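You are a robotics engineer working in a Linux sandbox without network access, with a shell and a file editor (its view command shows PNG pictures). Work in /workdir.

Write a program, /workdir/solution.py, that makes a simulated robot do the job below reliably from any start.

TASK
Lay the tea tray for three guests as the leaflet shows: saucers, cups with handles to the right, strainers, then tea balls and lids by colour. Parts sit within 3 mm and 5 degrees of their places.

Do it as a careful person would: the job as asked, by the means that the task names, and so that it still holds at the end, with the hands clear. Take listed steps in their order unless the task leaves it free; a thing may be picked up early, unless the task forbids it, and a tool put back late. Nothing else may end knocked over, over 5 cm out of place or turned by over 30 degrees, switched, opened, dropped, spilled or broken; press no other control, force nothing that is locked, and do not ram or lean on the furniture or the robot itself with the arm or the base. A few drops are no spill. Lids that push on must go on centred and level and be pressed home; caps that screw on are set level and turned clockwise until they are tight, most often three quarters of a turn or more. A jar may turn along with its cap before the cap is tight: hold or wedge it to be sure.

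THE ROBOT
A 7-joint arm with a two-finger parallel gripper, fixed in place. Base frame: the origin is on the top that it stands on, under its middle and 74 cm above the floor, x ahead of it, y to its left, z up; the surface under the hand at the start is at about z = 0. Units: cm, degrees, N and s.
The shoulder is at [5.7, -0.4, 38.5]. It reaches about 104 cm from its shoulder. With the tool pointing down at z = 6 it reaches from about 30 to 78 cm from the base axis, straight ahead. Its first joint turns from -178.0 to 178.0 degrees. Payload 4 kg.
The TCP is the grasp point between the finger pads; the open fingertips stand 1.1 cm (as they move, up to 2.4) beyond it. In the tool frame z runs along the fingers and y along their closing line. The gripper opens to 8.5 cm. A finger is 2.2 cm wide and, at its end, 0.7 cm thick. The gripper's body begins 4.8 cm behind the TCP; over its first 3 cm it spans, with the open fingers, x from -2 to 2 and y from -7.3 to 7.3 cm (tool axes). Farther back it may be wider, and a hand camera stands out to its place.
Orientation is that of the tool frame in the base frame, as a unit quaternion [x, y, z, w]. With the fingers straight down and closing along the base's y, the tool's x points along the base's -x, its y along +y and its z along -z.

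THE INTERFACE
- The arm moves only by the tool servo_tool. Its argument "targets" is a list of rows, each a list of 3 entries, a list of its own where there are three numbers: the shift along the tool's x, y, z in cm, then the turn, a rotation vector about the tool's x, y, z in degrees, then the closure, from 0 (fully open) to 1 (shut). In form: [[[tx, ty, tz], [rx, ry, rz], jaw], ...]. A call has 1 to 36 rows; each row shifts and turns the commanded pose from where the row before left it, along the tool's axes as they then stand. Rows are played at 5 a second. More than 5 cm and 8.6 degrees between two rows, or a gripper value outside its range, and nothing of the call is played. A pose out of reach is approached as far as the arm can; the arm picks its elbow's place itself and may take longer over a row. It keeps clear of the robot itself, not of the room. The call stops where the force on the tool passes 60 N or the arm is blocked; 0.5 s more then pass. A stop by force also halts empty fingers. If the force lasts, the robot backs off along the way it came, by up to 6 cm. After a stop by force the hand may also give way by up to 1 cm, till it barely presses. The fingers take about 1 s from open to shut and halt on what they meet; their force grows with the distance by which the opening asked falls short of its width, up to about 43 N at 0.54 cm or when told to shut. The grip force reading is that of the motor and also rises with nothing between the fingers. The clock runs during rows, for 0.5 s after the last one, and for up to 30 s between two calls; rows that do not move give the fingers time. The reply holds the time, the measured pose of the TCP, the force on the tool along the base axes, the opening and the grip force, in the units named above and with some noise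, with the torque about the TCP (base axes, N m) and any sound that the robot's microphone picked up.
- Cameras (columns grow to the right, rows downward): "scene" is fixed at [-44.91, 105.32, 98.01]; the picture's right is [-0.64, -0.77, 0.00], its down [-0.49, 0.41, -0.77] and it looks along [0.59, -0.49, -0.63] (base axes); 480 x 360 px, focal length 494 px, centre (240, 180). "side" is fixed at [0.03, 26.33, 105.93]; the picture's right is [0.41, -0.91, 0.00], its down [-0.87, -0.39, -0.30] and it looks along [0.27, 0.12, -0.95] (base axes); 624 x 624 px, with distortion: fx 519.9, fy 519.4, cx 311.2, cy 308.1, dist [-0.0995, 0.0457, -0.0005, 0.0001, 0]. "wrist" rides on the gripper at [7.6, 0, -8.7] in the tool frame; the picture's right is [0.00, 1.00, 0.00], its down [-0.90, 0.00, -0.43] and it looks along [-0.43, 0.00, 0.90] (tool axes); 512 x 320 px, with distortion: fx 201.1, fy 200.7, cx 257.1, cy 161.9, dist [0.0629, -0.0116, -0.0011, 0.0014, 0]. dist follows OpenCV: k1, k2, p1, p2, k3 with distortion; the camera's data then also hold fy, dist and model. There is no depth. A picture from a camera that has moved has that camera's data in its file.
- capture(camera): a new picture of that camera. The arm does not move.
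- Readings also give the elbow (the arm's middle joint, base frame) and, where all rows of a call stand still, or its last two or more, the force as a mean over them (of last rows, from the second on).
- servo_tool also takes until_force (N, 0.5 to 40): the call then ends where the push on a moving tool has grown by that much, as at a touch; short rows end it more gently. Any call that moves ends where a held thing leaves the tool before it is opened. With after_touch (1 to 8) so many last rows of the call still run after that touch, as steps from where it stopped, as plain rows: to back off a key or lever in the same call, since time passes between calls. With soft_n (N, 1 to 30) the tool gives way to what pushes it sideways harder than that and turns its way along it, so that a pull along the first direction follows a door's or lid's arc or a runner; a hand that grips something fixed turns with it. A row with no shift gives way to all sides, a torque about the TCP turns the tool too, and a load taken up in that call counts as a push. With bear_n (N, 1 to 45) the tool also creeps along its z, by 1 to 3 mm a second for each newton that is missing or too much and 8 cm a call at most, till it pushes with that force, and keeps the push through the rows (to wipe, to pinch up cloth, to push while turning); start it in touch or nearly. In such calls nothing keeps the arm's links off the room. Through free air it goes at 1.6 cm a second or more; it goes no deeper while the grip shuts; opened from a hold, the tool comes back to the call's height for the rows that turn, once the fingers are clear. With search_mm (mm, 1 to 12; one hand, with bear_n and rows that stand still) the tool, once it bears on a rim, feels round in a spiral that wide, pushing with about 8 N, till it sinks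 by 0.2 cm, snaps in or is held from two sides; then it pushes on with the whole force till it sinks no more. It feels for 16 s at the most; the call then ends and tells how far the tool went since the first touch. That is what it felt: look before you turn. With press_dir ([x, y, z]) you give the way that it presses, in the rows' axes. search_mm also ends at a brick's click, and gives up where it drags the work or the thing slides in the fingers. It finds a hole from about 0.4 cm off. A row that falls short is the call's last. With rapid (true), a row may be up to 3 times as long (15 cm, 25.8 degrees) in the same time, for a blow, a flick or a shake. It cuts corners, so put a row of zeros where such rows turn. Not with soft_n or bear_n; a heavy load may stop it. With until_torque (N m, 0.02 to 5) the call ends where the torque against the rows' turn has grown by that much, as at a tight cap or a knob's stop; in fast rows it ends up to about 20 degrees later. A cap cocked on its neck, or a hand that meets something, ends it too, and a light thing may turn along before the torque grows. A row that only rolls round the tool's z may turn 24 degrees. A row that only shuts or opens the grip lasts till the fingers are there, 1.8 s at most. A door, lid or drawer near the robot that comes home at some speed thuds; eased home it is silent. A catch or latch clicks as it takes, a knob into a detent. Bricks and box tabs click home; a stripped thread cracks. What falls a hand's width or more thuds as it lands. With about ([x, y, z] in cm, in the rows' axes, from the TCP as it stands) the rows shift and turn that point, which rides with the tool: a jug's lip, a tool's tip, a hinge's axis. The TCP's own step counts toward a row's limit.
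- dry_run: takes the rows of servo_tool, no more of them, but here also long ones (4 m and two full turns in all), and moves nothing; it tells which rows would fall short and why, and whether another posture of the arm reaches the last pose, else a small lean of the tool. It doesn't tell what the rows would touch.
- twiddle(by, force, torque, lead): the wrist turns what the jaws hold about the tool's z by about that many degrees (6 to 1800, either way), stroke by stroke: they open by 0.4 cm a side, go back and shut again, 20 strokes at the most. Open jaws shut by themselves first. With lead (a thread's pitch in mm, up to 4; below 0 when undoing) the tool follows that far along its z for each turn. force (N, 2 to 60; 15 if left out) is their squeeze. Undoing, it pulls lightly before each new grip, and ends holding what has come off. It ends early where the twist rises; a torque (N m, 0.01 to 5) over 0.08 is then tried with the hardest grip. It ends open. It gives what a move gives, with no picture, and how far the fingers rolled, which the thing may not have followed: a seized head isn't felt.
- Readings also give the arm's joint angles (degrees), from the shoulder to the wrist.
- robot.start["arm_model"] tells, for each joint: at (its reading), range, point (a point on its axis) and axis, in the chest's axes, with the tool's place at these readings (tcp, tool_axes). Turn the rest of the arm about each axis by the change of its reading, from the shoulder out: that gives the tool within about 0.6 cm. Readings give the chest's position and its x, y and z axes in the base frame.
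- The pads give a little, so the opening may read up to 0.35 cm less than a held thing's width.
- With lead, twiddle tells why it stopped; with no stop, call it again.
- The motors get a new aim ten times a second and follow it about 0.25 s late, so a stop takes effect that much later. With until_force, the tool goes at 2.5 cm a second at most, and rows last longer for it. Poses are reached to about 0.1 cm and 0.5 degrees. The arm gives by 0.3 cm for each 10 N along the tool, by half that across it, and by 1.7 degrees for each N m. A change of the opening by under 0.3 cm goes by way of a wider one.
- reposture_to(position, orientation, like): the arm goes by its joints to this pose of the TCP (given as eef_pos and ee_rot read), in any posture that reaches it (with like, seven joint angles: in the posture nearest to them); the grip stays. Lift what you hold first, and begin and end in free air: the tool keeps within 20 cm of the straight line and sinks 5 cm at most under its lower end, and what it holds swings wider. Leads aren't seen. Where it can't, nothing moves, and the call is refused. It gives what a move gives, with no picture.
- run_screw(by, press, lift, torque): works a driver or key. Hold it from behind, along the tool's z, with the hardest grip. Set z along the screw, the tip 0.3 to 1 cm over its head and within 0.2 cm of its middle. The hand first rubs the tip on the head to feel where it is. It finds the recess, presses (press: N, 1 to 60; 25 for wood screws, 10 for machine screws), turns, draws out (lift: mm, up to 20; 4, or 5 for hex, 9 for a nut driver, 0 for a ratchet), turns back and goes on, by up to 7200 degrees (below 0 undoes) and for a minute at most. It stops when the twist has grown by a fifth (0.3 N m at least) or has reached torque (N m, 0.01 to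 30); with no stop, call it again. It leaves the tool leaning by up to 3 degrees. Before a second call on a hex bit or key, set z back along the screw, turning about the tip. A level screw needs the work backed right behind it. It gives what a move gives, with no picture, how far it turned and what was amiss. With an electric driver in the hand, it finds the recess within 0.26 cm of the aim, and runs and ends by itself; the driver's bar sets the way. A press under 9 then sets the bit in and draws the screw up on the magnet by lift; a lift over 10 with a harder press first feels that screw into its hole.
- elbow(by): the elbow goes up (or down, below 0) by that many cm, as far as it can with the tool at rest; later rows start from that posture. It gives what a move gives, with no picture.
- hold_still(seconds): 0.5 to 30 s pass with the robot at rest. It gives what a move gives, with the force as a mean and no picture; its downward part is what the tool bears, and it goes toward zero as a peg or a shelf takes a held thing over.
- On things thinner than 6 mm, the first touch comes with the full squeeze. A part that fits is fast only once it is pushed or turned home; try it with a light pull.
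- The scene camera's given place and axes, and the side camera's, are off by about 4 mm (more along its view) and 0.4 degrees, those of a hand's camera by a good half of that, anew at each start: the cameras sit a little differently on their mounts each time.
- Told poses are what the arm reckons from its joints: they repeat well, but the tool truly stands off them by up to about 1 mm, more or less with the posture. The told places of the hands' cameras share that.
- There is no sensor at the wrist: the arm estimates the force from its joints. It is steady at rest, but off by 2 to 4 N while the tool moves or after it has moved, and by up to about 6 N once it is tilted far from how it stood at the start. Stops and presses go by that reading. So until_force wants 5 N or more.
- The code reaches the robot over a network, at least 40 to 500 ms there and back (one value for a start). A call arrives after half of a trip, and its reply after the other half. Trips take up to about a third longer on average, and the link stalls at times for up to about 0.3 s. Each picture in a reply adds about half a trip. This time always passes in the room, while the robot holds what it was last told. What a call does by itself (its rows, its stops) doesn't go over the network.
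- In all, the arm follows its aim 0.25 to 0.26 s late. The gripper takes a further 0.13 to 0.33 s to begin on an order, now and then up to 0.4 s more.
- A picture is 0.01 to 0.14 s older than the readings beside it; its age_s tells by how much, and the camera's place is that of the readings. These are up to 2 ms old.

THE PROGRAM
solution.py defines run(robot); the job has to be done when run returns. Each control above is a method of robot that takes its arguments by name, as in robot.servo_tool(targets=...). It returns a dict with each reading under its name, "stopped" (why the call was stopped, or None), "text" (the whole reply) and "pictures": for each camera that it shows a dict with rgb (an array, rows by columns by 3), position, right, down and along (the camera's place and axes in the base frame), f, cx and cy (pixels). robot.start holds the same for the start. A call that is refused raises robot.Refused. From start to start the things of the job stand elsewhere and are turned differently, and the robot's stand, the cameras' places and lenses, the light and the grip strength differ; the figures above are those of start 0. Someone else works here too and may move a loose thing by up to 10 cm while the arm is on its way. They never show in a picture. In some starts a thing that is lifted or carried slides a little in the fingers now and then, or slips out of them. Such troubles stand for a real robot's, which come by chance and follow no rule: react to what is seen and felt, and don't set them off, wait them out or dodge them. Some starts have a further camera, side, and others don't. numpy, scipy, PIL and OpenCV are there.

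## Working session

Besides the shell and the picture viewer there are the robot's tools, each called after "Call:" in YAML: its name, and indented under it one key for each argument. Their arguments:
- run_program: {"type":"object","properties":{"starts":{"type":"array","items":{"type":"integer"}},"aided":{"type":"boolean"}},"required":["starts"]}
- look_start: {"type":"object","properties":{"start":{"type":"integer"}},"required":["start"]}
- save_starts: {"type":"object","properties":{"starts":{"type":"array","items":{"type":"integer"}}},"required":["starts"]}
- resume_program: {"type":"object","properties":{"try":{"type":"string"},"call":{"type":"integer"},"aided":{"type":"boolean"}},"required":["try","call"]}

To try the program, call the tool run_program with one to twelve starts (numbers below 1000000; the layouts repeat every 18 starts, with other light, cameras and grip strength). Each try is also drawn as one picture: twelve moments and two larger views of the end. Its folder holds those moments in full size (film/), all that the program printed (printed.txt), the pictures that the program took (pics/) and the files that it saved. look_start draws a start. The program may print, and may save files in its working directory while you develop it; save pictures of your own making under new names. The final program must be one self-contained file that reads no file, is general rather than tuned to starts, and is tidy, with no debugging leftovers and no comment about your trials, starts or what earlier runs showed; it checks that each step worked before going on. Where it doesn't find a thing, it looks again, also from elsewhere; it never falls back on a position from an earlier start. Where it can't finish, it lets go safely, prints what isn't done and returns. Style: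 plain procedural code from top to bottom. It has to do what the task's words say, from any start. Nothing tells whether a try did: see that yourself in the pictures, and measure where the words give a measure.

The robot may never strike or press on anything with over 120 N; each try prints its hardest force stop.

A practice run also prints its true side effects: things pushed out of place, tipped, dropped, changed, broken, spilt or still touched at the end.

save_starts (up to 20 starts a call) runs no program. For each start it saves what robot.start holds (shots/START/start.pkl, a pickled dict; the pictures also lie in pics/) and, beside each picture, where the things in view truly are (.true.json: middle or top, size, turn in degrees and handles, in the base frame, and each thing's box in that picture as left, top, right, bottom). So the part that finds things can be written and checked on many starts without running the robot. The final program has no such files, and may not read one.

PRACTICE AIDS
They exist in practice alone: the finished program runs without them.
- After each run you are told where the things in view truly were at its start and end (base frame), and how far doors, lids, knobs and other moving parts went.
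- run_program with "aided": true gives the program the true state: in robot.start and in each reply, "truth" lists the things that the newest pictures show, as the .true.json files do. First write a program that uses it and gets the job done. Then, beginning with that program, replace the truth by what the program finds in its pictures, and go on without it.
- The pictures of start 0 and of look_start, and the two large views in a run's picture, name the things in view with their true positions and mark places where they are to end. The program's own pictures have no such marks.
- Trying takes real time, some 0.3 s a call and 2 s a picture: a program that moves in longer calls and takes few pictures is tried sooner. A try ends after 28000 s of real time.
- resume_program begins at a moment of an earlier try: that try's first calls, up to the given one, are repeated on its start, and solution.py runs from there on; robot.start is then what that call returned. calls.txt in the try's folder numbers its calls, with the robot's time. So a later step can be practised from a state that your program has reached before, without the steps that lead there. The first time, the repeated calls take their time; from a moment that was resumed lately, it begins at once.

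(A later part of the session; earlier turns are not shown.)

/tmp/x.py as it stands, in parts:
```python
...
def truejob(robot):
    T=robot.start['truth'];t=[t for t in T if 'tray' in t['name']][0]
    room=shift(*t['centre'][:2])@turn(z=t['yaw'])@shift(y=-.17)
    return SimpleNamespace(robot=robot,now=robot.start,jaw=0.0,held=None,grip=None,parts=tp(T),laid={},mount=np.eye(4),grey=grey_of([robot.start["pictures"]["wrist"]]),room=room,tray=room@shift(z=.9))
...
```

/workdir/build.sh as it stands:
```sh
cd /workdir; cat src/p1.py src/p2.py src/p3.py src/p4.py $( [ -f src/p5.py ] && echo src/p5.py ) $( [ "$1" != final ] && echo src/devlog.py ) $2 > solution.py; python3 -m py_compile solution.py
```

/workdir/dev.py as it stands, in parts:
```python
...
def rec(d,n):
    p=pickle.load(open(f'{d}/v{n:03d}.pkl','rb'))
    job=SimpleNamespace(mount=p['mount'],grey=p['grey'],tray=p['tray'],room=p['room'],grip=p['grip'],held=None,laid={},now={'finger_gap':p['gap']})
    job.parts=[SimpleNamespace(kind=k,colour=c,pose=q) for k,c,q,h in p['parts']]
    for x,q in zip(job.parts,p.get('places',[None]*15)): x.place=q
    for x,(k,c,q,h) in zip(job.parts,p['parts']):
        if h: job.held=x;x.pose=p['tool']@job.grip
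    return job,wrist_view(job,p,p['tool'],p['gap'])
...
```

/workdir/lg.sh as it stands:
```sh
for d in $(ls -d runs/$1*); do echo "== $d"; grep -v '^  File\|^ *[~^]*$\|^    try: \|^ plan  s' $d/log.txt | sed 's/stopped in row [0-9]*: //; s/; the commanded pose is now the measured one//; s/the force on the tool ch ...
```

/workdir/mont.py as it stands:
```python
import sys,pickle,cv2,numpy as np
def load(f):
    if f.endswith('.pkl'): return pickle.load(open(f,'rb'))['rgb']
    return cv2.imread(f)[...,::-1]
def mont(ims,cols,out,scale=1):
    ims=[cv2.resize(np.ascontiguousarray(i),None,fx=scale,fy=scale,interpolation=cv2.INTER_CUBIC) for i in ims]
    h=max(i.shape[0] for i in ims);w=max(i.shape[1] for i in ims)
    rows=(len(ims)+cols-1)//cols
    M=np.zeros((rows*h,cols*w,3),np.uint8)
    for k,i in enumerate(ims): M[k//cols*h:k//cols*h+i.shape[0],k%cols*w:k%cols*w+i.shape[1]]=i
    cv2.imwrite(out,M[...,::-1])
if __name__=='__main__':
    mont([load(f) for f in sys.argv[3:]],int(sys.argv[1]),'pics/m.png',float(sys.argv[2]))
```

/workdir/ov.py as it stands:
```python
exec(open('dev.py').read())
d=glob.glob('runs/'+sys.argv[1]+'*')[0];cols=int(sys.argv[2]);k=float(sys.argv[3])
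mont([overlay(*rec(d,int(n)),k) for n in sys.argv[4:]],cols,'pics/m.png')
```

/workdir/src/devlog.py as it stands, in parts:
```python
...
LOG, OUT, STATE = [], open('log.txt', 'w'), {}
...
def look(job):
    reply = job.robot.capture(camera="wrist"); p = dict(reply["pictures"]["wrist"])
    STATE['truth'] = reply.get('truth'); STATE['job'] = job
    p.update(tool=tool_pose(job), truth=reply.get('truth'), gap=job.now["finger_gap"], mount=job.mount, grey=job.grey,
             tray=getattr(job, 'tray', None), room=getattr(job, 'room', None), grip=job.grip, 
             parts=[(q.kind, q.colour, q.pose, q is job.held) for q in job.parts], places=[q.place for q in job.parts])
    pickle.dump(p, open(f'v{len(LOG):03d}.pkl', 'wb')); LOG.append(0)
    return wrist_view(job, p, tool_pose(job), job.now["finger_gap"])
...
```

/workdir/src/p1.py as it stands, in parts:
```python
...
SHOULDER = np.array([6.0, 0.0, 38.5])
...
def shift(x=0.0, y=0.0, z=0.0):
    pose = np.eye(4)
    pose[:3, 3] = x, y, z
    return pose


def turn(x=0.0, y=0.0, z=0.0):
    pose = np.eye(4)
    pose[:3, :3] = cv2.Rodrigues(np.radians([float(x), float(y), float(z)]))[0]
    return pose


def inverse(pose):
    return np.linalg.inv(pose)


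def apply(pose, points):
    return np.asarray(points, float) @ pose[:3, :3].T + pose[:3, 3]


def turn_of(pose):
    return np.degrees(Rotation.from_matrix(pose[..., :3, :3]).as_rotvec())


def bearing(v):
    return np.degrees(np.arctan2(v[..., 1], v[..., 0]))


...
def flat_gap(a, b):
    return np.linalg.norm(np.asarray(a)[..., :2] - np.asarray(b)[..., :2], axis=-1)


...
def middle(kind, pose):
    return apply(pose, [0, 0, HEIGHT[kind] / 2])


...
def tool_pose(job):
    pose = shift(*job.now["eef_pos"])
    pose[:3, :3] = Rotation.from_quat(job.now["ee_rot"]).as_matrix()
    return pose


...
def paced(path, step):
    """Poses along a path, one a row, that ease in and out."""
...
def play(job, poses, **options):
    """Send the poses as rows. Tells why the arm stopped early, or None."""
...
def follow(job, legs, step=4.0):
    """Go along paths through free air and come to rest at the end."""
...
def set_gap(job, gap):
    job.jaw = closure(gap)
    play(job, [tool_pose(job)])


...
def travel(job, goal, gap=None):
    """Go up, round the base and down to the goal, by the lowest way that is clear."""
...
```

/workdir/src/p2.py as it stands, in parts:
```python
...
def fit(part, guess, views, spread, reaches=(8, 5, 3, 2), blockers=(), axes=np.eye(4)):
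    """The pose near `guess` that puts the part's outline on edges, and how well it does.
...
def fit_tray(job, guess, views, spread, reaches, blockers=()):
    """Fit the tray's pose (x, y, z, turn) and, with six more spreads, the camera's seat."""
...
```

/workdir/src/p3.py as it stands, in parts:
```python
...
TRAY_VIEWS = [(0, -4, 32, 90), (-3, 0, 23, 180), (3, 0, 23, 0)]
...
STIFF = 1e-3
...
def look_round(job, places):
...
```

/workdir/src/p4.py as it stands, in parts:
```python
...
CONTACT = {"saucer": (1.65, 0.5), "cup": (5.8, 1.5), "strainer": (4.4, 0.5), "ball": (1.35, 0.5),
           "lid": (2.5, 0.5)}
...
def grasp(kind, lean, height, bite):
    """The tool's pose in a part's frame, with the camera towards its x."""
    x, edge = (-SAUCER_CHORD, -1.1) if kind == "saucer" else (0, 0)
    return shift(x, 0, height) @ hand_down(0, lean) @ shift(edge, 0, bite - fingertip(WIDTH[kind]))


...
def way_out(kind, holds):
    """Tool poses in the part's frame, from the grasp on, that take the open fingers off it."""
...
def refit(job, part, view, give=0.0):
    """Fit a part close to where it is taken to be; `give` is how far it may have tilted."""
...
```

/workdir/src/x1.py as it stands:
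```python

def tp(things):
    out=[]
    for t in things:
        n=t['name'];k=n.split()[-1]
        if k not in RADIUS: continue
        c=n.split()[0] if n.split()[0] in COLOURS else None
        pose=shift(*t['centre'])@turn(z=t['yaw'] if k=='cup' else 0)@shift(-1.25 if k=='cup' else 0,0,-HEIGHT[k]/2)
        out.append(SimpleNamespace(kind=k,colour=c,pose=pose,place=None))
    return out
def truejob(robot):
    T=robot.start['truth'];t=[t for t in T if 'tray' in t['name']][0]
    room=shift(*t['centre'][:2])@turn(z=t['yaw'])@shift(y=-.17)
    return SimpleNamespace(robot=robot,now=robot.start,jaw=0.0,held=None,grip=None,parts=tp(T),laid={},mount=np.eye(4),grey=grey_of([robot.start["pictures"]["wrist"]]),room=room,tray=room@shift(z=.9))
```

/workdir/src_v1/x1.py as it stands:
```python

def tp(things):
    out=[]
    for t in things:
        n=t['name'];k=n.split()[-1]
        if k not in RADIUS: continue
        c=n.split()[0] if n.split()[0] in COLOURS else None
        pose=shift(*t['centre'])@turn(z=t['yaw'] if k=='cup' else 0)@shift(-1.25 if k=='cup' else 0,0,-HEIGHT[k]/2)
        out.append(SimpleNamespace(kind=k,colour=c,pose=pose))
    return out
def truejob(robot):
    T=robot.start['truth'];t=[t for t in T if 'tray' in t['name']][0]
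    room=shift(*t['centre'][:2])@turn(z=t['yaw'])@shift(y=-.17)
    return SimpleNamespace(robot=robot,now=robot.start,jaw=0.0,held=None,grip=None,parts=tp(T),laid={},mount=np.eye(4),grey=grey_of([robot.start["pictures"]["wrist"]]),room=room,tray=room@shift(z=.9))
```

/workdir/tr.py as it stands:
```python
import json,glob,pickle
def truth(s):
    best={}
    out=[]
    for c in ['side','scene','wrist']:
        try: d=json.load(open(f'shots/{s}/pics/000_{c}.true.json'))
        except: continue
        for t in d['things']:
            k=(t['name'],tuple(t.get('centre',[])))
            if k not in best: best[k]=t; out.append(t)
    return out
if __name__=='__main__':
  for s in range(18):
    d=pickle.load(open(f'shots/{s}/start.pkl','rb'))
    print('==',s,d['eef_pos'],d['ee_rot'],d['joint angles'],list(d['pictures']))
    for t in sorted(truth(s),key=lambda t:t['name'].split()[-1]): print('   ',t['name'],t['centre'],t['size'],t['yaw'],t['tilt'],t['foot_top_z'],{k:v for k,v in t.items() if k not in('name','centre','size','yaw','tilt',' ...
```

```bash
cd /workdir && cat > src/x2.py <<'E'
def tsaucer(part):
    return min([t for t in STATE['truth'] if t['name']=='saucer'],key=lambda t:flat_gap(t['centre'],part.pose[:3,3]))
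def run(robot):
    global SAUCER_CHORD,SAUCER_RUN
    SAUCER_CHORD,SAUCER_RUN=0.9,1.3
    job=truejob(robot)
    views=look_round(job,TRAY_VIEWS);found = fit_tray(job, job.tray, views, [2, 2, STIFF, 3] + [0.3] * 3 + [0.4] * 3, (6, 4, 3, 2, 2));job.mount=found.mount
    part=min([p for p in job.parts if p.kind=='saucer'],key=lambda p:np.hypot(*p.pose[:2,3]))
    base=bearing(job.tray[:3,1]);t2=tsaucer(part);home=part.pose[:3,3].copy()
    for k in range(21):
        ph=(0,4,7,9,11,14,17)[k%7];G=(8.0,7.7,6.9)[k//7]
        side=base+(180 if (part.pose[:3,3]-home)@job.tray[:3,1]>0.6 else 0);side+=(ph-(side-t2['yaw'])+11.25)%22.5-11.25
        hold=turn(z=side)@grasp('saucer',0,*CONTACT['saucer'])
        travel(job,part.pose@way_out('saucer',hold)[-1],8.5)
        v=look(job);t=tsaucer(part);part.pose=shift(*t['centre'][:2],part.pose[2,3]);part.pose=refit(job,part,v).pose;part.pose[2,3]=t['centre'][2]-1
        way=part.pose@way_out('saucer',hold)[::-1]
        st=play(job,paced([tool_pose(job),*way[:3]],0.5)+paced(way[2:],0.2)+[way[3]]);g0=job.now['finger_gap']
        set_gap(job,G);g=[(job.now['finger_gap'],job.now['grip_force'])]
        for z in (1,0):
            play(job,[shift(z=z)@tool_pose(job)]);g.append((job.now['finger_gap'],job.now['grip_force']))
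        STATE['truth']=job.robot.capture(camera='wrist')['truth'];t2=tsaucer(part)
        loc=apply(inverse(part.pose@turn(z=side)),t2['centre'])-apply(inverse(part.pose@turn(z=side)),t['centre'])
        print(G,'ph %.0f %.0f'%((side-t['yaw'])%22.5,(side-t2['yaw'])%22.5),loc.round(1),t2['tilt'],g0,' '.join('%.2f/%.0f'%x for x in g))
        play(job,[way[3]]*2)
        set_gap(job,8.5);follow(job,[way[::-1]],1.5)
        part.pose=shift(*t2['centre'][:2],part.pose[2,3])
E
cat src/x1.py src/x2.py > /tmp/x.py; sh build.sh dev /tmp/x.py
```

```text
(no output)
```

Call:
run_program:
  starts: [20,38]
  aided: true

```text
start 20: the program ran to its end; ended at 405 s after 216 calls; force stops 0; side effects: none; picture: runs/016_start20/film.png
truly, at the start (base frame, cm): bamboo tea tray middle [55.0, 1.6, 2.4], turned -135.0 degrees; saucer middle [82.6, 23.5, 1.9], turned -135.0 degrees; yellow tea cup middle [24.4, -19.5, 4.5], turned -3.0 degrees; tea strainer middle [36.7, -11.5, 3.2], turned -73.0 degrees; yellow tea ball middle [52.3, 32.7, 1.3], turned 67.0 degrees; yellow cup lid middle [47.9, 11.5, 2.6], turned -179.0 degrees; saucer middle [73.8, 32.3, 1.9], turned -135.0 degrees; red tea cup middle [41.4, -21.6, 4.5], turned 137.0 degrees; tea strainer middle [29.2, -2.3, 3.2], turned -135.0 degrees; red tea ball middle [62.3, 37.8, 2.2], turned 136.0 degrees; red cup lid middle [34.2, 7.9, 2.6], turned 82.0 degrees; saucer middle [73.4, 16.4, 1.9], turned -135.0 degrees; green tea cup middle [41.0, -36.7, 3.7], turned -133.0 degrees; tea strainer middle [21.8, -8.3, 3.2], turned -135.0 degrees; green tea ball middle [64.9, 24.9, 2.4], turned -135.0 degrees; green cup lid middle [53.7, 19.1, 2.6], turned 112.0 degrees
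truly, at the end (base frame, cm): bamboo tea tray middle [55.0, 1.6, 2.4], turned -135.0 degrees; saucer middle [82.6, 23.5, 1.9], turned -135.0 degrees; yellow tea cup middle [24.4, -19.5, 4.5], turned -3.0 degrees; tea strainer middle [36.7, -11.5, 3.2], turned -73.0 degrees; yellow tea ball middle [52.3, 32.7, 1.3], turned 67.0 degrees; yellow cup lid middle [47.9, 11.5, 2.6], turned -179.0 degrees; saucer middle [73.8, 32.3, 1.9], turned -135.0 degrees; red tea cup middle [41.4, -21.6, 4.5], turned 137.0 degrees; tea strainer middle [29.2, -2.3, 3.2], turned -135.0 degrees; red tea ball middle [62.3, 37.7, 2.2], turned 136.0 degrees; red cup lid middle [34.2, 7.9, 2.6], turned 82.0 degrees; saucer middle [72.1, 16.8, 1.9], turned -114.0 degrees; green tea cup middle [41.0, -36.7, 3.7], turned -133.0 degrees; tea strainer middle [21.8, -8.3, 3.2], turned -135.0 degrees; green tea ball middle [64.9, 24.9, 2.4], turned -135.0 degrees; green cup lid middle [53.7, 19.1, 2.6], turned 112.0 degrees
8.0 ph 0 0 [-0. -0.  1.] 0 8.51 8.36/13 8.36/12 8.36/12
8.0 ph 4 5 [ 0.1 -0.1  0.9] 0 8.51 8.40/13 8.40/13 8.40/13
8.0 ph 6 7 [-0.  -0.1  1. ] 0 8.51 8.44/15 8.44/15 8.44/15
8.0 ph 9 10 [-0.  -0.1  0.9] 1 8.51 8.44/15 8.44/15 8.44/14
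8.0 ph 11 12 [-0.  -0.   0.9] 0 8.51 8.44/15 8.44/15 8.44/14
8.0 ph 14 14 [-0.1  0.1  0.9] 0 8.51 8.47/19 8.47/20 8.47/20
8.0 ph 17 17 [-0. -0.  1.] 0 8.51 8.40/13 8.40/13 8.40/13
7.7 ph 0 0 [-0. -0.  1.] 0 8.51 8.36/21 8.36/21 8.36/21
7.7 ph 4 4 [ 0.1 -0.1  0.9] 0 8.51 8.36/21 8.36/21 8.36/21
7.7 ph 7 8 [-0.  -0.1  0.9] 0 8.51 8.44/27 8.44/27 8.44/27
7.7 ph 8 11 [ 0.2 -0.1  0.5] 13 8.51 8.32/21 8.03/11 8.03/10
7.7 ph 11 11 [ 0.3 -0.   0.5] 12 8.51 8.40/23 7.99/11 7.99/10
7.7 ph 14 14 [0.2 0.  1. ] 0 8.51 8.51/28 8.51/28 8.51/28
7.7 ph 16 16 [-0. -0.  1.] 0 8.51 8.51/28 8.51/28 8.51/28
6.9 ph 0 20 [0.1 0.1 0.9] 0 8.51 8.47/34 8.47/34 8.47/35
6.9 ph 2 1 [0.  0.1 0.9] 0 8.51 8.44/35 8.44/34 8.44/34
6.9 ph 7 5 [0.1 0.1 0.9] 0 8.51 8.51/35 8.51/35 8.51/35
6.9 ph 9 8 [ 0.1 -0.   0.9] 0 8.51 8.51/31 8.51/32 8.51/31
6.9 ph 10 6 [0.1 0.2 0.9] 0 8.51 8.51/35 8.51/35 8.51/34
6.9 ph 13 1 [ 2.  -0.1  0. ] 0 8.51 7.47/20 6.85/0 6.85/0
6.9 ph 17 18 [ 0.  -0.1  0.9] 0 8.51 8.40/35 8.40/35 8.40/35

start 38: the program ran to its end; ended at 447 s after 216 calls; force stops 0; side effects: none; picture: runs/016_start38/film.png
truly, at the start (base frame, cm): bamboo tea tray middle [55.0, 1.6, 2.4], turned -135.0 degrees; saucer middle [82.6, 23.5, 1.9], turned -135.0 degrees; yellow tea cup middle [24.4, -19.5, 4.5], turned -3.0 degrees; tea strainer middle [36.7, -11.5, 3.2], turned -73.0 degrees; yellow tea ball middle [52.3, 32.7, 1.3], turned 67.0 degrees; yellow cup lid middle [47.9, 11.5, 2.6], turned -179.0 degrees; saucer middle [73.8, 32.3, 1.9], turned -135.0 degrees; red tea cup middle [41.4, -21.6, 4.5], turned 137.0 degrees; tea strainer middle [29.2, -2.3, 3.2], turned -135.0 degrees; red tea ball middle [62.3, 37.8, 2.2], turned 136.0 degrees; red cup lid middle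 [34.2, 7.9, 2.6], turned 82.0 degrees; saucer middle [73.4, 16.4, 1.9], turned -135.0 degrees; green tea cup middle [41.0, -36.7, 3.7], turned -133.0 degrees; tea strainer middle [21.8, -8.3, 3.2], turned -135.0 degrees; green tea ball middle [64.9, 24.9, 2.4], turned -135.0 degrees; green cup lid middle [53.7, 19.1, 2.6], turned 112.0 degrees
truly, at the end (base frame, cm): bamboo tea tray middle [54.5, 1.9, 2.4], turned -133.0 degrees; saucer middle [82.6, 23.5, 1.9], turned -135.0 degrees; yellow tea cup middle [24.4, -19.5, 4.5], turned -3.0 degrees; tea strainer middle [36.7, -11.5, 3.2], turned -73.0 degrees; yellow tea ball middle [52.3, 32.7, 1.3], turned 67.0 degrees; yellow cup lid middle [47.9, 11.5, 2.6], turned -179.0 degrees; saucer middle [73.8, 32.3, 1.9], turned -135.0 degrees; red tea cup middle [41.4, -21.6, 4.5], turned 137.0 degrees; tea strainer middle [29.2, -2.3, 3.2], turned -135.0 degrees; red tea ball middle [62.3, 37.7, 2.2], turned 136.0 degrees; red cup lid middle [34.2, 7.9, 2.6], turned 82.0 degrees; saucer middle [71.9, 15.0, 1.9], turned -126.0 degrees; green tea cup middle [41.0, -36.7, 3.7], turned -133.0 degrees; tea strainer middle [21.8, -8.3, 3.2], turned -135.0 degrees; green tea ball middle [64.9, 24.9, 2.4], turned -135.0 degrees; green cup lid middle [53.7, 19.1, 2.6], turned 112.0 degrees
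8.0 ph 0 0 [-0. -0.  1.] 0 8.51 8.44/16 8.44/15 8.44/15
8.0 ph 3 5 [ 0.1 -0.2  0.9] 0 8.51 8.47/16 8.44/16 8.44/16
8.0 ph 6 11 [ 0.5 -0.2  0.4] 12 8.51 8.51/24 8.09/3 8.09/4
8.0 ph 9 9 [ 0.2 -0.1  1. ] 0 8.51 8.51/24 8.51/24 8.51/24
8.0 ph 10 7 [0.1 0.1 1. ] 0 8.51 8.47/24 8.47/24 8.47/24
8.0 ph 13 12 [0.1 0.2 0.9] 0 8.51 8.44/16 8.44/15 8.44/15
8.0 ph 17 12 [0.3 0.1 0.9] 0 8.51 8.25/10 8.25/10 8.25/10
7.7 ph 0 1 [ 0.1 -0.1  0.9] 0 8.51 8.44/25 8.44/26 8.44/25
7.7 ph 3 8 [ 0.2 -0.2  0.9] 0 8.51 8.47/26 8.47/25 8.47/25
7.7 ph 6 8 [ 0.1 -0.1  0.9] 0 8.51 8.51/25 8.51/26 8.51/26
7.7 ph 8 11 [ 0.6 -0.2  0.4] 12 8.51 8.47/25 8.02/13 8.02/13
7.7 ph 11 9 [0.2 0.1 0.9] 1 8.51 8.47/24 8.47/25 8.47/25
7.7 ph 13 12 [0.4 0.2 0.5] 14 8.51 8.17/24 8.06/12 8.06/12
7.7 ph 16 16 [-0.   0.1  0.9] 0 8.51 8.44/26 8.44/26 8.44/25
6.9 ph 0 1 [-0.  -0.1  0.9] 0 8.51 8.47/26 8.47/26 8.47/26
6.9 ph 4 1 [0.2 0.1 0.9] 0 8.51 8.40/26 8.40/26 8.40/26
6.9 ph 7 12 [0.9 0.  0.4] 10 8.51 8.47/22 7.75/22 7.75/22
6.9 ph 9 6 [0.1 0.1 1. ] 0 8.51 8.40/26 8.40/26 8.40/26
6.9 ph 11 9 [0.1 0.1 1. ] 0 8.51 8.51/25 8.51/26 8.51/26
6.9 ph 14 11 [1.4 0.1 0.2] 6 8.51 8.17/25 7.52/15 7.33/15
6.9 ph 15 16 [ 0.1 -0.1  0.9] 0 8.51 8.47/26 8.47/26 8.47/26
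```

```bash
cd /workdir && cat > src/x2.py <<'E'
def tsaucer(part):
    return min([t for t in STATE['truth'] if t['name']=='saucer'],key=lambda t:flat_gap(t['centre'],part.pose[:3,3]))
def run(robot):
    global SAUCER_CHORD,SAUCER_RUN
    SAUCER_CHORD,SAUCER_RUN=0.9,1.3
    job=truejob(robot)
    views=look_round(job,TRAY_VIEWS);found = fit_tray(job, job.tray, views, [2, 2, STIFF, 3] + [0.3] * 3 + [0.4] * 3, (6, 4, 3, 2, 2));job.mount=found.mount
    part=max([p for p in job.parts if p.kind=='saucer'],key=lambda p:p.pose[1,3])
    base=bearing(part.pose[:3,3]-SHOULDER);t2=tsaucer(part);home=part.pose[:3,3].copy()-[2,1,0]
    for k in range(24):
        ph=(0,4,7,9,11,14,16,19)[k%8];lean=(10,25,40)[k//8];G=8.0
        side=base;side+=(ph-(side-t2['yaw'])+11.25)%22.5-11.25
        hold=turn(z=side)@grasp('saucer',lean,*CONTACT['saucer'])
        travel(job,part.pose@way_out('saucer',hold)[-1],8.5)
        v=look(job);t=tsaucer(part);part.pose=shift(*t['centre'][:2],part.pose[2,3]);part.pose=refit(job,part,v).pose;part.pose[2,3]=t['centre'][2]-1
        way=part.pose@way_out('saucer',hold)[::-1]
        st=play(job,paced([tool_pose(job),*way[:3]],0.5)+paced(way[2:],0.2)+[way[3]])
        set_gap(job,G);g=[(job.now['finger_gap'],job.now['grip_force'])]
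        up=shift(z=1)@way[3];play(job,[up]);g.append((job.now['finger_gap'],job.now['grip_force']))
        STATE['truth']=job.robot.capture(camera='wrist')['truth'];t2=tsaucer(part)
        loc=apply(inverse(part.pose@turn(z=side)),t2['centre'])-apply(inverse(part.pose@turn(z=side)),t['centre'])
        s='%d ph %.0f %.0f %s %d'%(lean,(side-t['yaw'])%22.5,(side-t2['yaw'])%22.5,loc.round(1),t2['tilt']);d=np.zeros(3)
        if g[-1][0]>8.2 and t2['tilt']<5:
            d=(home-part.pose[:3,3])*[1,1,0];a=shift(z=3)@up;b=shift(-15,8,3)@a
            play(job,paced([up,a],1.2)+paced([a,b],4)+paced([b,shift(*d)@a],4)+paced([shift(*d)@a,shift(*d)@up],2));g.append((job.now['finger_gap'],job.now['grip_force']))
            STATE['truth']=job.robot.capture(camera='wrist')['truth'];t2=tsaucer(part);s+=' %d'%t2['tilt']
        print(s,' '.join('%.2f/%.0f'%x for x in g))
        way=shift(*d)@way
        play(job,[way[3]]*2)
        set_gap(job,8.5);follow(job,[way[::-1]],1.5)
        part.pose=shift(*t2['centre'][:2],part.pose[2,3])
E
cat src/x1.py src/x2.py > /tmp/x.py; sh build.sh dev /tmp/x.py
```

```text
(no output)
```

Call:
run_program:
  starts: [20,38]
  aided: true

```text
start 20: the program ran to its end; ended at 525 s after 258 calls; force stops 0; side effects: none; picture: runs/017_start20/film.png
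truly, at the start (base frame, cm): bamboo tea tray middle [55.0, 1.6, 2.4], turned -135.0 degrees; saucer middle [82.6, 23.5, 1.9], turned -135.0 degrees; yellow tea cup middle [24.4, -19.5, 4.5], turned -3.0 degrees; tea strainer middle [36.7, -11.5, 3.2], turned -73.0 degrees; yellow tea ball middle [52.3, 32.7, 1.3], turned 67.0 degrees; yellow cup lid middle [47.9, 11.5, 2.6], turned -179.0 degrees; saucer middle [73.8, 32.3, 1.9], turned -135.0 degrees; red tea cup middle [41.4, -21.6, 4.5], turned 137.0 degrees; tea strainer middle [29.2, -2.3, 3.2], turned -135.0 degrees; red tea ball middle [62.3, 37.8, 2.2], turned 136.0 degrees; red cup lid middle [34.2, 7.9, 2.6], turned 82.0 degrees; saucer middle [73.4, 16.4, 1.9], turned -135.0 degrees; green tea cup middle [41.0, -36.7, 3.7], turned -133.0 degrees; tea strainer middle [21.8, -8.3, 3.2], turned -135.0 degrees; green tea ball middle [64.9, 24.9, 2.4], turned -135.0 degrees; green cup lid middle [53.7, 19.1, 2.6], turned 112.0 degrees
truly, at the end (base frame, cm): bamboo tea tray middle [55.0, 1.6, 2.4], turned -135.0 degrees; saucer middle [82.6, 23.5, 1.9], turned -135.0 degrees; yellow tea cup middle [24.4, -19.5, 4.5], turned -3.0 degrees; tea strainer middle [36.7, -11.5, 3.2], turned -73.0 degrees; yellow tea ball middle [52.3, 32.7, 1.3], turned 67.0 degrees; yellow cup lid middle [48.0, 11.5, 2.6], turned -179.0 degrees; saucer middle [72.1, 31.5, 1.9], turned -97.0 degrees; red tea cup middle [41.4, -21.6, 4.5], turned 137.0 degrees; tea strainer middle [29.2, -2.3, 3.2], turned -135.0 degrees; red tea ball middle [62.3, 37.8, 2.2], turned 136.0 degrees; red cup lid middle [34.2, 7.9, 2.6], turned 82.0 degrees; saucer middle [73.4, 16.4, 1.9], turned -135.0 degrees; green tea cup middle [41.0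, -36.7, 3.7], turned -133.0 degrees; tea strainer middle [21.8, -8.3, 3.2], turned -135.0 degrees; green tea ball middle [64.9, 24.9, 2.4], turned -135.0 degrees; green cup lid middle [53.8, 19.1, 2.6], turned 112.0 degrees
10 ph 0 20 [0.1 0.3 1. ] 1 0 8.32/13 8.32/12 8.32/13
10 ph 5 4 [-0.   0.1  0.8] 1 0 8.36/12 8.36/12 8.36/11
10 ph 7 5 [0.1 0.2 0.9] 1 1 8.40/13 8.40/13 8.40/13
10 ph 8 6 [0.1 0.2 0.8] 1 0 8.36/12 8.36/12 8.36/12
10 ph 11 10 [0.2 0.2 0.8] 0 0 8.40/14 8.36/12 8.36/12
10 ph 14 12 [0.1 0.3 0.9] 0 1 8.40/13 8.40/13 8.40/13
10 ph 16 11 [0.2 0.1 0.4] 12 8.36/13 8.36/12
10 ph 20 17 [0.2 0.2 0.9] 1 1 8.32/12 8.32/11 8.32/11
25 ph 0 22 [0.1 0.2 0.9] 1 0 8.36/11 8.36/11 8.36/12
25 ph 4 4 [0.  0.1 0.9] 0 0 8.36/10 8.36/11 8.36/10
25 ph 6 4 [0.1 0.2 0.8] 1 0 8.36/12 8.36/12 8.36/12
25 ph 9 6 [0.  0.2 1. ] 0 0 8.36/13 8.36/13 8.36/13
25 ph 12 10 [0.3 0.2 0.6] 17 8.29/9 7.99/2
25 ph 20 18 [0.2 0.2 0.9] 0 0 8.36/11 8.36/11 8.36/12
25 ph 17 11 [0.1 0.2 0.6] 16 8.29/9 7.99/2
25 ph 20 18 [-0.   0.2  0.8] 1 0 8.40/12 8.40/13 8.40/13
40 ph 0 22 [ 0.2 -0.   0.8] 0 0 8.36/12 8.36/12 8.36/11
40 ph 5 3 [0.1 0.1 0.7] 0 0 8.36/12 8.36/12 8.36/11
40 ph 7 5 [0.3 0.2 0.8] 0 0 8.36/13 8.36/12 8.36/11
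40 ph 9 11 [0.5 0.2 0.3] 9 7.96/1 7.96/1
40 ph 12 9 [ 0.3  0.1 -0. ] 0 7.99/2 8.03/4
40 ph 15 12 [ 0.9  0.2 -0. ] 0 0 7.99/2 8.51/0 7.96/0
40 ph 16 10 [0.6 0.1 0.3] 9 8.03/4 7.96/1
40 ph 20 20 [0.1 0.2 0.6] 0 1 8.36/13 8.36/12 8.36/12

start 38: the program crashed; ended at 310 s after 138 calls; force stops 0; side effects: none; picture: runs/017_start38/film.png
truly, at the start (base frame, cm): bamboo tea tray middle [55.0, 1.6, 2.4], turned -135.0 degrees; saucer middle [82.6, 23.5, 1.9], turned -135.0 degrees; yellow tea cup middle [24.4, -19.5, 4.5], turned -3.0 degrees; tea strainer middle [36.7, -11.5, 3.2], turned -73.0 degrees; yellow tea ball middle [52.3, 32.7, 1.3], turned 67.0 degrees; yellow cup lid middle [47.9, 11.5, 2.6], turned -179.0 degrees; saucer middle [73.8, 32.3, 1.9], turned -135.0 degrees; red tea cup middle [41.4, -21.6, 4.5], turned 137.0 degrees; tea strainer middle [29.2, -2.3, 3.2], turned -135.0 degrees; red tea ball middle [62.3, 37.8, 2.2], turned 136.0 degrees; red cup lid middle [34.2, 7.9, 2.6], turned 82.0 degrees; saucer middle [73.4, 16.4, 1.9], turned -135.0 degrees; green tea cup middle [41.0, -36.7, 3.7], turned -133.0 degrees; tea strainer middle [21.8, -8.3, 3.2], turned -135.0 degrees; green tea ball middle [64.9, 24.9, 2.4], turned -135.0 degrees; green cup lid middle [53.7, 19.1, 2.6], turned 112.0 degrees
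truly, at the end (base frame, cm): bamboo tea tray middle [55.0, 1.6, 2.4], turned -135.0 degrees; saucer middle [82.6, 23.5, 1.9], turned -135.0 degrees; yellow tea cup middle [24.4, -19.5, 4.5], turned -3.0 degrees; tea strainer middle [36.7, -11.5, 3.2], turned -73.0 degrees; yellow tea ball middle [52.3, 32.7, 1.3], turned 67.0 degrees; yellow cup lid middle [47.9, 11.5, 2.6], turned -179.0 degrees; saucer middle [72.3, 31.7, 1.9], turned -141.0 degrees; red tea cup middle [41.4, -21.6, 4.5], turned 137.0 degrees; tea strainer middle [29.2, -2.3, 3.2], turned -135.0 degrees; red tea ball middle [62.3, 37.8, 2.2], turned 136.0 degrees; red cup lid middle [34.2, 7.9, 2.6], turned 82.0 degrees; saucer middle [73.4, 16.4, 1.9], turned -135.0 degrees; green tea cup middle [41.0, -36.7, 3.7], turned -133.0 degrees; tea strainer middle [21.8, -8.3, 3.2], turned -135.0 degrees; green tea ball middle [64.9, 24.9, 2.4], turned -135.0 degrees; green cup lid middle [53.7, 19.1, 2.6], turned 112.0 degrees
10 ph 0 2 [-0.  -0.1  0.6] 0 0 8.44/16 8.44/16 8.44/16
10 ph 4 4 [-0.  -0.1  0.9] 1 0 8.40/14 8.40/14 8.40/14
10 ph 7 8 [-0.1 -0.2  0.9] 1 0 8.47/23 8.47/23 8.47/24
10 ph 9 10 [ 0.3 -0.1  0.9] 0 1 8.36/14 8.36/13 8.36/14
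10 ph 12 11 [ 0.  -0.1  0.7] 0 0 8.44/15 8.40/14 8.40/14
10 ph 13 11 [ 0.2 -0.   0.9] 0 0 8.36/13 8.32/12 8.32/12
10 ph 16 17 [ 0.1 -0.1  0.9] 0 0 8.44/15 8.44/15 8.44/15
10 ph 18 19 [0.2 0.  0.9] 1 0 8.36/14 8.36/14 8.36/15
25 ph 0 1 [-0.  -0.   0.8] 0 0 8.36/14 8.36/14 8.36/14
25 ph 4 5 [-0.  -0.1  1. ] 0 0 8.40/17 8.40/17 8.40/17
25 ph 7 8 [ 0.  -0.1  0.9] 0 0 8.44/19 8.44/16 8.44/16
25 ph 9 10 [ 0.2 -0.1 -0. ] 0 0 8.25/10 8.51/0 7.94/0
Traceback (most recent call last):
  File "solution.py", line 1410, in run
    set_gap(job,8.5);follow(job,[way[::-1]],1.5)
                     ~~~~~~^^^^^^^^^^^^^^^^^^^^^
  File "solution.py", line 278, in follow
    raise Trouble(stopped or f"the arm fell {missed:.1f} cm short")
<run_path>.Trouble: the arm fell 1.1 cm short
```

```bash
cd /workdir && sh lg.sh 013_start1 | cut -c1-160 | awk 'NR>24' | grep -v "^ held\|^ touch" | head -70;  sh lg.sh 013_start7 | tail -n 22 | cut -c1-150 | head -12
```

```text
!! see_support: the tray is not where it was
 review lost [] v23
 found [] v23
!! see_support: the tray is not where it was
 review lost [] v27
 found [] v27
 tray [37.22 40.11 0.9 ] -89.7
 refit saucer v30 s1.00/1.00 d [0.08 0.03 0.1 ] err [-0.29 0.14 0.1 ] tilt 0.5/0
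 INPLACE saucer [0.04 0.03 0.1 ] tilt 0.5 
HOVER yellow cup [29.5 4.6 0.9] polar [11. 24. 7. 18. -4. 11.] t 200.2
 refit yellow cup v31 s0.91/1.00 d [ 0.03 -0.04 -0. ] err [-0.36 -0.01 -0. ] tilt 0.0/0 yaw -0.8
 refit saucer v33 s0.91/0.96 d [0.03 0.03 0.11] err [-0.21 0.08 0.11] tilt 0.0/0
 refit yellow cup v35 s0.82/1.00 d [-0.06 -0.06 0.06] err [-0.3 0.21 0.06] tilt 0.2/0 yaw -0.6
 INPLACE yellow cup [-0.01 -0.03 -0.04] tilt 0.2 yaw 1.1
HOVER red cup [42.1 17.7 0.9] polar [ 26. 40. 7. -75. 0. 0.] t 238.1
 refit red cup v36 s0.88/1.00 d [-0.04 -0.01 0.03] err [-0.27 0.2 0.03] tilt 0.0/0 yaw -0.9
 refit saucer v38 s0.91/1.00 d [0.02 0.02 0.07] err [-0.25 0.15 0.07] tilt 0.0/0
 refit red cup v40 s0.88/1.00 d [-0.06 -0.06 0.08] err [-0.25 0.14 0.08] tilt 0.3/0 yaw -0.1
 INPLACE red cup [-0.07 -0.04 0.01] tilt 0.3 yaw 1.6
HOVER green cup [42.6 0.1 0.9] polar [ 0. 37. 7. 13. -0. -0.] t 273.7
 refit green cup v41 s0.86/1.00 d [-0.06 0.05 0.01] err [-0.32 0.09 0.01] tilt 0.0/0 yaw -0.3
 refit saucer v43 s0.93/1.00 d [0.07 0.02 0.06] err [-0.22 0.05 0.06] tilt 0.0/0
 refit green cup v45 s0.87/1.00 d [-0.26 0.03 -0.01] err [-0.29 0.22 -0.02] tilt 0.5/0 yaw 0.0
 INPLACE green cup [-0.16 0.04 -0.07] tilt 0.5 yaw 1.7
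HOVER strainer [30.9 18.9 0.9] polar [37. 31. 7. 5. -0. 0.] t 309.7
 refit strainer v46 s0.97/1.00 d [ 0.01 -0.02 0.09] err [-0.2 0.07 0.04] tilt 0.0/0
!! travel: the held thing left the tool
!! see_held: the strainer is not in the fingers
 review lost [' strainer'] v50
 found [(' strainer', [37.1, 39.7, 5.7], 'err [11.26 12.19 4.75] tilt 5.1/180')] v50
HOVER strainer [22.1 19.1 0.9] polar [50. 25. 7. -2. 0. 12.] t 342.7
 refit strainer v51 s0.93/1.00 d [ 0.02 -0.02 0.09] err [-0.18 0.05 0.05] tilt 0.0/0
 refit yellow cup v53 s0.81/1.00 d [ 0.05 -0.16 0.05] err [-0.24 0.05 0.05] tilt 0.0/0 yaw -0.2
 refit strainer v55 s0.90/1.00 d [-0.05 -0.01 0.17] err [-0.22 0.08 0.17] tilt 0.8/0
 INPLACE strainer [-0.05 0.09 0.12] tilt 0.8 
HOVER strainer [37.1 39.7 5.7] polar [52. 51. 12. 20. -2. 5.] t 382.7
 refit strainer v56 s0.54/1.00 d [ 0.21 0.15 -0.04] err [ -0.29 -10.33 -0.19] tilt 3.9/0
!! hover: the strainer is not where it was
 review lost [' strainer'] v58
 found [(' strainer', [37.1, 30.1, 5.6], 'err [11.26 2.28 4.69] tilt 3.7/180')] v58
HOVER strainer [21.1 9.6 0.9] polar [32. 18. 7. -2. 1. 24.] t 399.1
 refit strainer v59 s0.95/1.00 d [ 0.06 -0.02 0.08] err [-0.18 0.07 0.03] tilt 0.0/0
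 refit red cup v61 s0.82/1.00 d [ 0.06 -0.05 0.04] err [-0.2 0.09 0.04] tilt 0.0/0 yaw -0.5
 refit strainer v63 s0.95/1.00 d [0.12 0.14 0.14] err [-0.27 0.06 0.14] tilt 0.5/0
 !! OFF strainer [0.16 0.22 0.1 ] tilt 0.5 
HOVER strainer [37.4 40.3 6. ] polar [52. 51. 12. 68. 0. 0.] t 440.7
 refit strainer v64 s0.68/1.00 d [-0.03 0.1 0.03] err [-0.29 0.16 0.17] tilt 0.5/0
!! hover: the strainer is not where it was
 review lost ['red cup', ' strainer'] v66
 found [(' strainer', [37.0, 30.4, 6.0], 'err [-0.65 -9.97 0.13] tilt 5.2/0')] v66
 found [] v67
 found [] v68
 found [] v69
 found [] v70
 found [] v71
 found [] v72
 found [] v73
 found [] v74
 found [] v75
 found [] v76
 found [] v77
 found [] v78
 found [] v79
!! do_step: no cup is to be seen
 review lost ['red cup', ' strainer', ' strainer', ' saucer'] v81
 found [(' strainer', [37.3, 28.8, 6.2], 'err [ -0.39 -11.13 0.29] tilt 5.8/0'), (' strainer', [37.3, 28.9, 6.1], 'err [ -0.39 -11.12 0.29] tilt 5.8/0'), (' sau
 found [] v82
 found [] v83
 found [] v84
 found [] v85
 found [] v50
 held v51 s0.93/1.00 d [-0.02 -0.03 -0.04] [ 0. -0.1 0. ] err [ 0.1 -0.05 0.07] tilt 0.3/0 gap 8.28 40.1
!! see_support: the tray is not where it was
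 held v52 s0.93/1.00 d [-0. -0.01 -0. ] [ 0. -0.1 0. ] err [ 0.1 -0.04 0.07] tilt 0.4/0 gap 8.28 40.1
 review lost [] v54
 found [] v54
 held v55 s0.95/1.00 d [0.02 0.05 0.05] [ 0. -0.1 0. ] err [ 0.17 -0.08 0.03] tilt 0.4/0 gap 8.28 39.6
!! see_support: the tray is not where it was
 held v56 s0.94/1.00 d [-0. 0. -0.] [ 0. -0.1 0. ] err [ 0.17 -0.08 0.03] tilt 0.4/0 gap 8.28 39.6
 review lost [] v58
 found [] v58
 held v59 s0.94/1.00 d [-0.02 -0.02 -0.04] [ 0. -0.1 0. ] err [ 0.1 -0.05 0.09] tilt 0.3/0 gap 8.28 40.2
```

```bash
cd /workdir && sh lg.sh 013_start1 | cut -c1-160 | grep -A7 "HOVER strainer \[21.1"; python3 ov.py 013_start1 2 1.2 49 50 56 64 66 21
```

```text
HOVER strainer [21.1 9.6 0.9] polar [32. 18. 7. -2. 1. 24.] t 399.1
 refit strainer v59 s0.95/1.00 d [ 0.06 -0.02 0.08] err [-0.18 0.07 0.03] tilt 0.0/0
 held v60 s0.89/1.00 d [-0.2 -0.13 0.15] [-0.1 -0.9 0. ] err [-0.35 -0.05 0.03] tilt 0.9/0 gap 5.73 22.9
 held v61 s0.68/1.00 d [ 0.17 -0.11 0.06] [ 0.7 2.5 -0.3] err [-0.41 0.06 -0.12] tilt 2.6/1 gap 5.73 22.9
 refit red cup v61 s0.82/1.00 d [ 0.06 -0.05 0.04] err [-0.2 0.09 0.04] tilt 0.0/0 yaw -0.5
 held v62 s0.69/1.00 d [0. 0.14 0.11] [-0.8 0.3 0.4] err [-0.33 -0.01 -0.18] tilt 0.5/2 gap 5.73 23.0
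 touch -0.16 [-0.2, 1.0, -0.2] [ 51. 52. 12. -28. 12. 23.]
 refit strainer v63 s0.95/1.00 d [0.12 0.14 0.14] err [-0.27 0.06 0.14] tilt 0.5/0
```

View /workdir/pics/m.png

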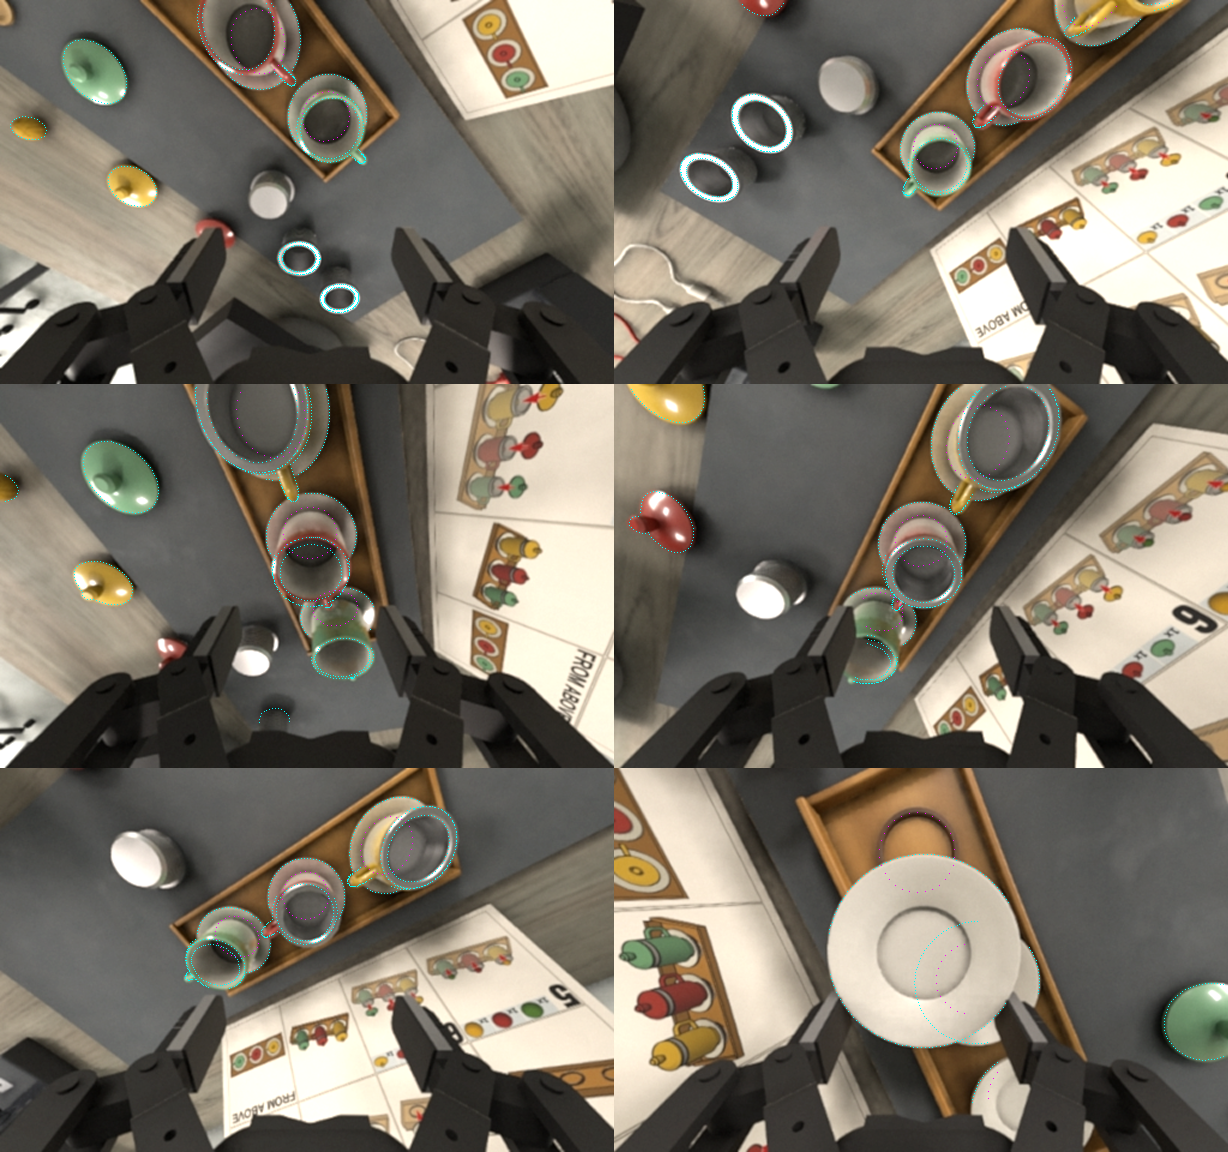

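```bash
cd /workdir && cat > t15.py <<'E'
exec(open('dev.py').read())
d=glob.glob('runs/'+sys.argv[1]+'*')[0]
for n in range(int(sys.argv[2]),int(sys.argv[3])):
    job,v=rec(d,n);r=inverse(v.tool)@v.told
    s=''
    if job.held:
        p=job.held;w=SimpleNamespace(**{**vars(v),'free':v.bare})
        f=fit(p,p.pose,[w],[.5,.5,.5,STIFF,STIFF,STIFF if p.kind!='cup' else 3],(12,7,4,2,2));s=f"{p.kind} tool {apply(inverse(v.tool),middle(p.kind,f.pose))} cam {apply(inverse(v.told),middle(p.kind,f.pose))} {f.score:.2f} gap {v.gap}"
    print(n,r[:3,3],turn_of(r),s)
E
python3 t15.py 013_start1 8 18;python3 t15.py 013_start1 31 45 | grep tool; python3 t15.py 013_start1 51 64 | grep tool
```

```text
8 [ 7.61 -0.15 -8.76] [-20.02 -19.99  88.34] 
9 [ 7.58 -0.19 -8.79] [-19.96 -19.97  88.32] saucer tool [ 2.45 -0.15  1.34] cam [ 0.04  0.28 11.36] 0.99 gap 8.26
10 [ 7.44 -0.06 -8.71] [-20.   -20.04  88.32] saucer tool [ 2.28 -0.01  1.43] cam [ 0.05  0.28 11.37] 0.99 gap 8.26
11 [ 7.41 -0.1  -8.73] [-19.97 -20.08  88.33] saucer tool [ 2.27 -0.07  1.41] cam [ 0.04  0.27 11.36] 0.99 gap 8.26
12 [ 7.39 -0.07 -8.73] [-20.04 -20.04  88.32] 
13 [ 7.56 -0.13 -8.73] [-19.82 -20.02  88.38] 
14 [ 7.6  -0.16 -8.73] [-19.87 -20.06  88.41] saucer tool [ 2.3  -0.14  1.55] cam [ 0.05  0.37 11.55] 0.99 gap 8.29
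15 [ 7.42 -0.08 -8.71] [-20.02 -20.11  88.35] saucer tool [ 2.09 -0.03  1.55] cam [ 0.06  0.37 11.56] 0.99 gap 8.29
16 [ 7.42 -0.08 -8.8 ] [-19.99 -20.11  88.4 ] saucer tool [ 2.09 -0.04  1.46] cam [ 0.05  0.37 11.56] 0.99 gap 8.29
17 [ 7.41 -0.03 -8.75] [-19.95 -20.13  88.44] 
32 [ 7.46 -0.13 -8.7 ] [-19.93 -20.02  88.29] cup tool [ 0.45 -0.13  2.52] cam [ 0.01  1.49 13.14] 0.85 gap 5.89
33 [ 7.46  0.05 -8.71] [-20.13 -20.11  88.48] cup tool [0.46 0.03 2.47] cam [-0.01  1.48 13.11] 0.88 gap 5.89
34 [ 7.4   0.04 -8.71] [-20.04 -20.01  88.31] cup tool [0.39 0.04 2.5 ] cam [-0.    1.49 13.14] 0.85 gap 5.89
37 [ 7.42  0.11 -8.72] [-20.04 -20.04  88.37] cup tool [-0.03  0.12  2.63] cam [ 0.01  1.82 13.45] 0.85 gap 5.95
38 [ 7.43  0.08 -8.76] [-20.1  -20.07  88.42] cup tool [-0.02  0.06  2.58] cam [-0.01  1.82 13.45] 0.84 gap 5.95
39 [ 7.43  0.03 -8.78] [-20.05 -20.04  88.4 ] cup tool [-0.01  0.01  2.56] cam [-0.02  1.82 13.44] 0.81 gap 5.95
42 [ 7.43 -0.12 -8.76] [-19.89 -20.07  88.34] cup tool [-0.04 -0.15  2.5 ] cam [-0.01  1.89 13.38] 0.89 gap 5.92
43 [ 7.45  0.04 -8.73] [-20.1  -19.96  88.23] cup tool [0.05 0.04 2.94] cam [-0.04  1.64 13.72] 0.85 gap 5.89
44 [ 7.44  0.06 -8.76] [-20.03 -20.01  88.35] cup tool [0.03 0.02 2.92] cam [-0.04  1.66 13.73] 0.88 gap 5.89
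52 [ 7.5  -0.18 -8.71] [-19.96 -19.97  88.27] strainer tool [ 0.41 -0.15  3.53] cam [ 0.01  1.14 14.11] 0.93 gap 5.79
53 [ 7.55 -0.21 -8.72] [-20.   -20.    88.28] strainer tool [ 0.43 -0.19  3.58] cam [ 0.01  1.13 14.17] 0.90 gap 5.76
54 [ 7.56 -0.15 -8.76] [-19.93 -20.09  88.4 ] strainer tool [ 0.41 -0.16  3.57] cam [ 0.02  1.15 14.2 ] 0.92 gap 5.76
60 [ 7.46 -0.12 -8.69] [-19.99 -20.07  88.39] strainer tool [ 0.83 -0.12  3.36] cam [ 0.01  0.79 13.73] 0.86 gap 5.73
61 [ 7.48 -0.13 -8.72] [-20.   -20.16  88.29] strainer tool [ 0.42 -0.32  3.85] cam [-0.16  0.92 14.39] 0.71 gap 5.73
62 [ 7.46 -0.12 -8.69] [-19.88 -20.    88.34] strainer tool [ 0.78 -0.12  3.72] cam [ 0.01  0.7  14.07] 0.66 gap 5.73
```

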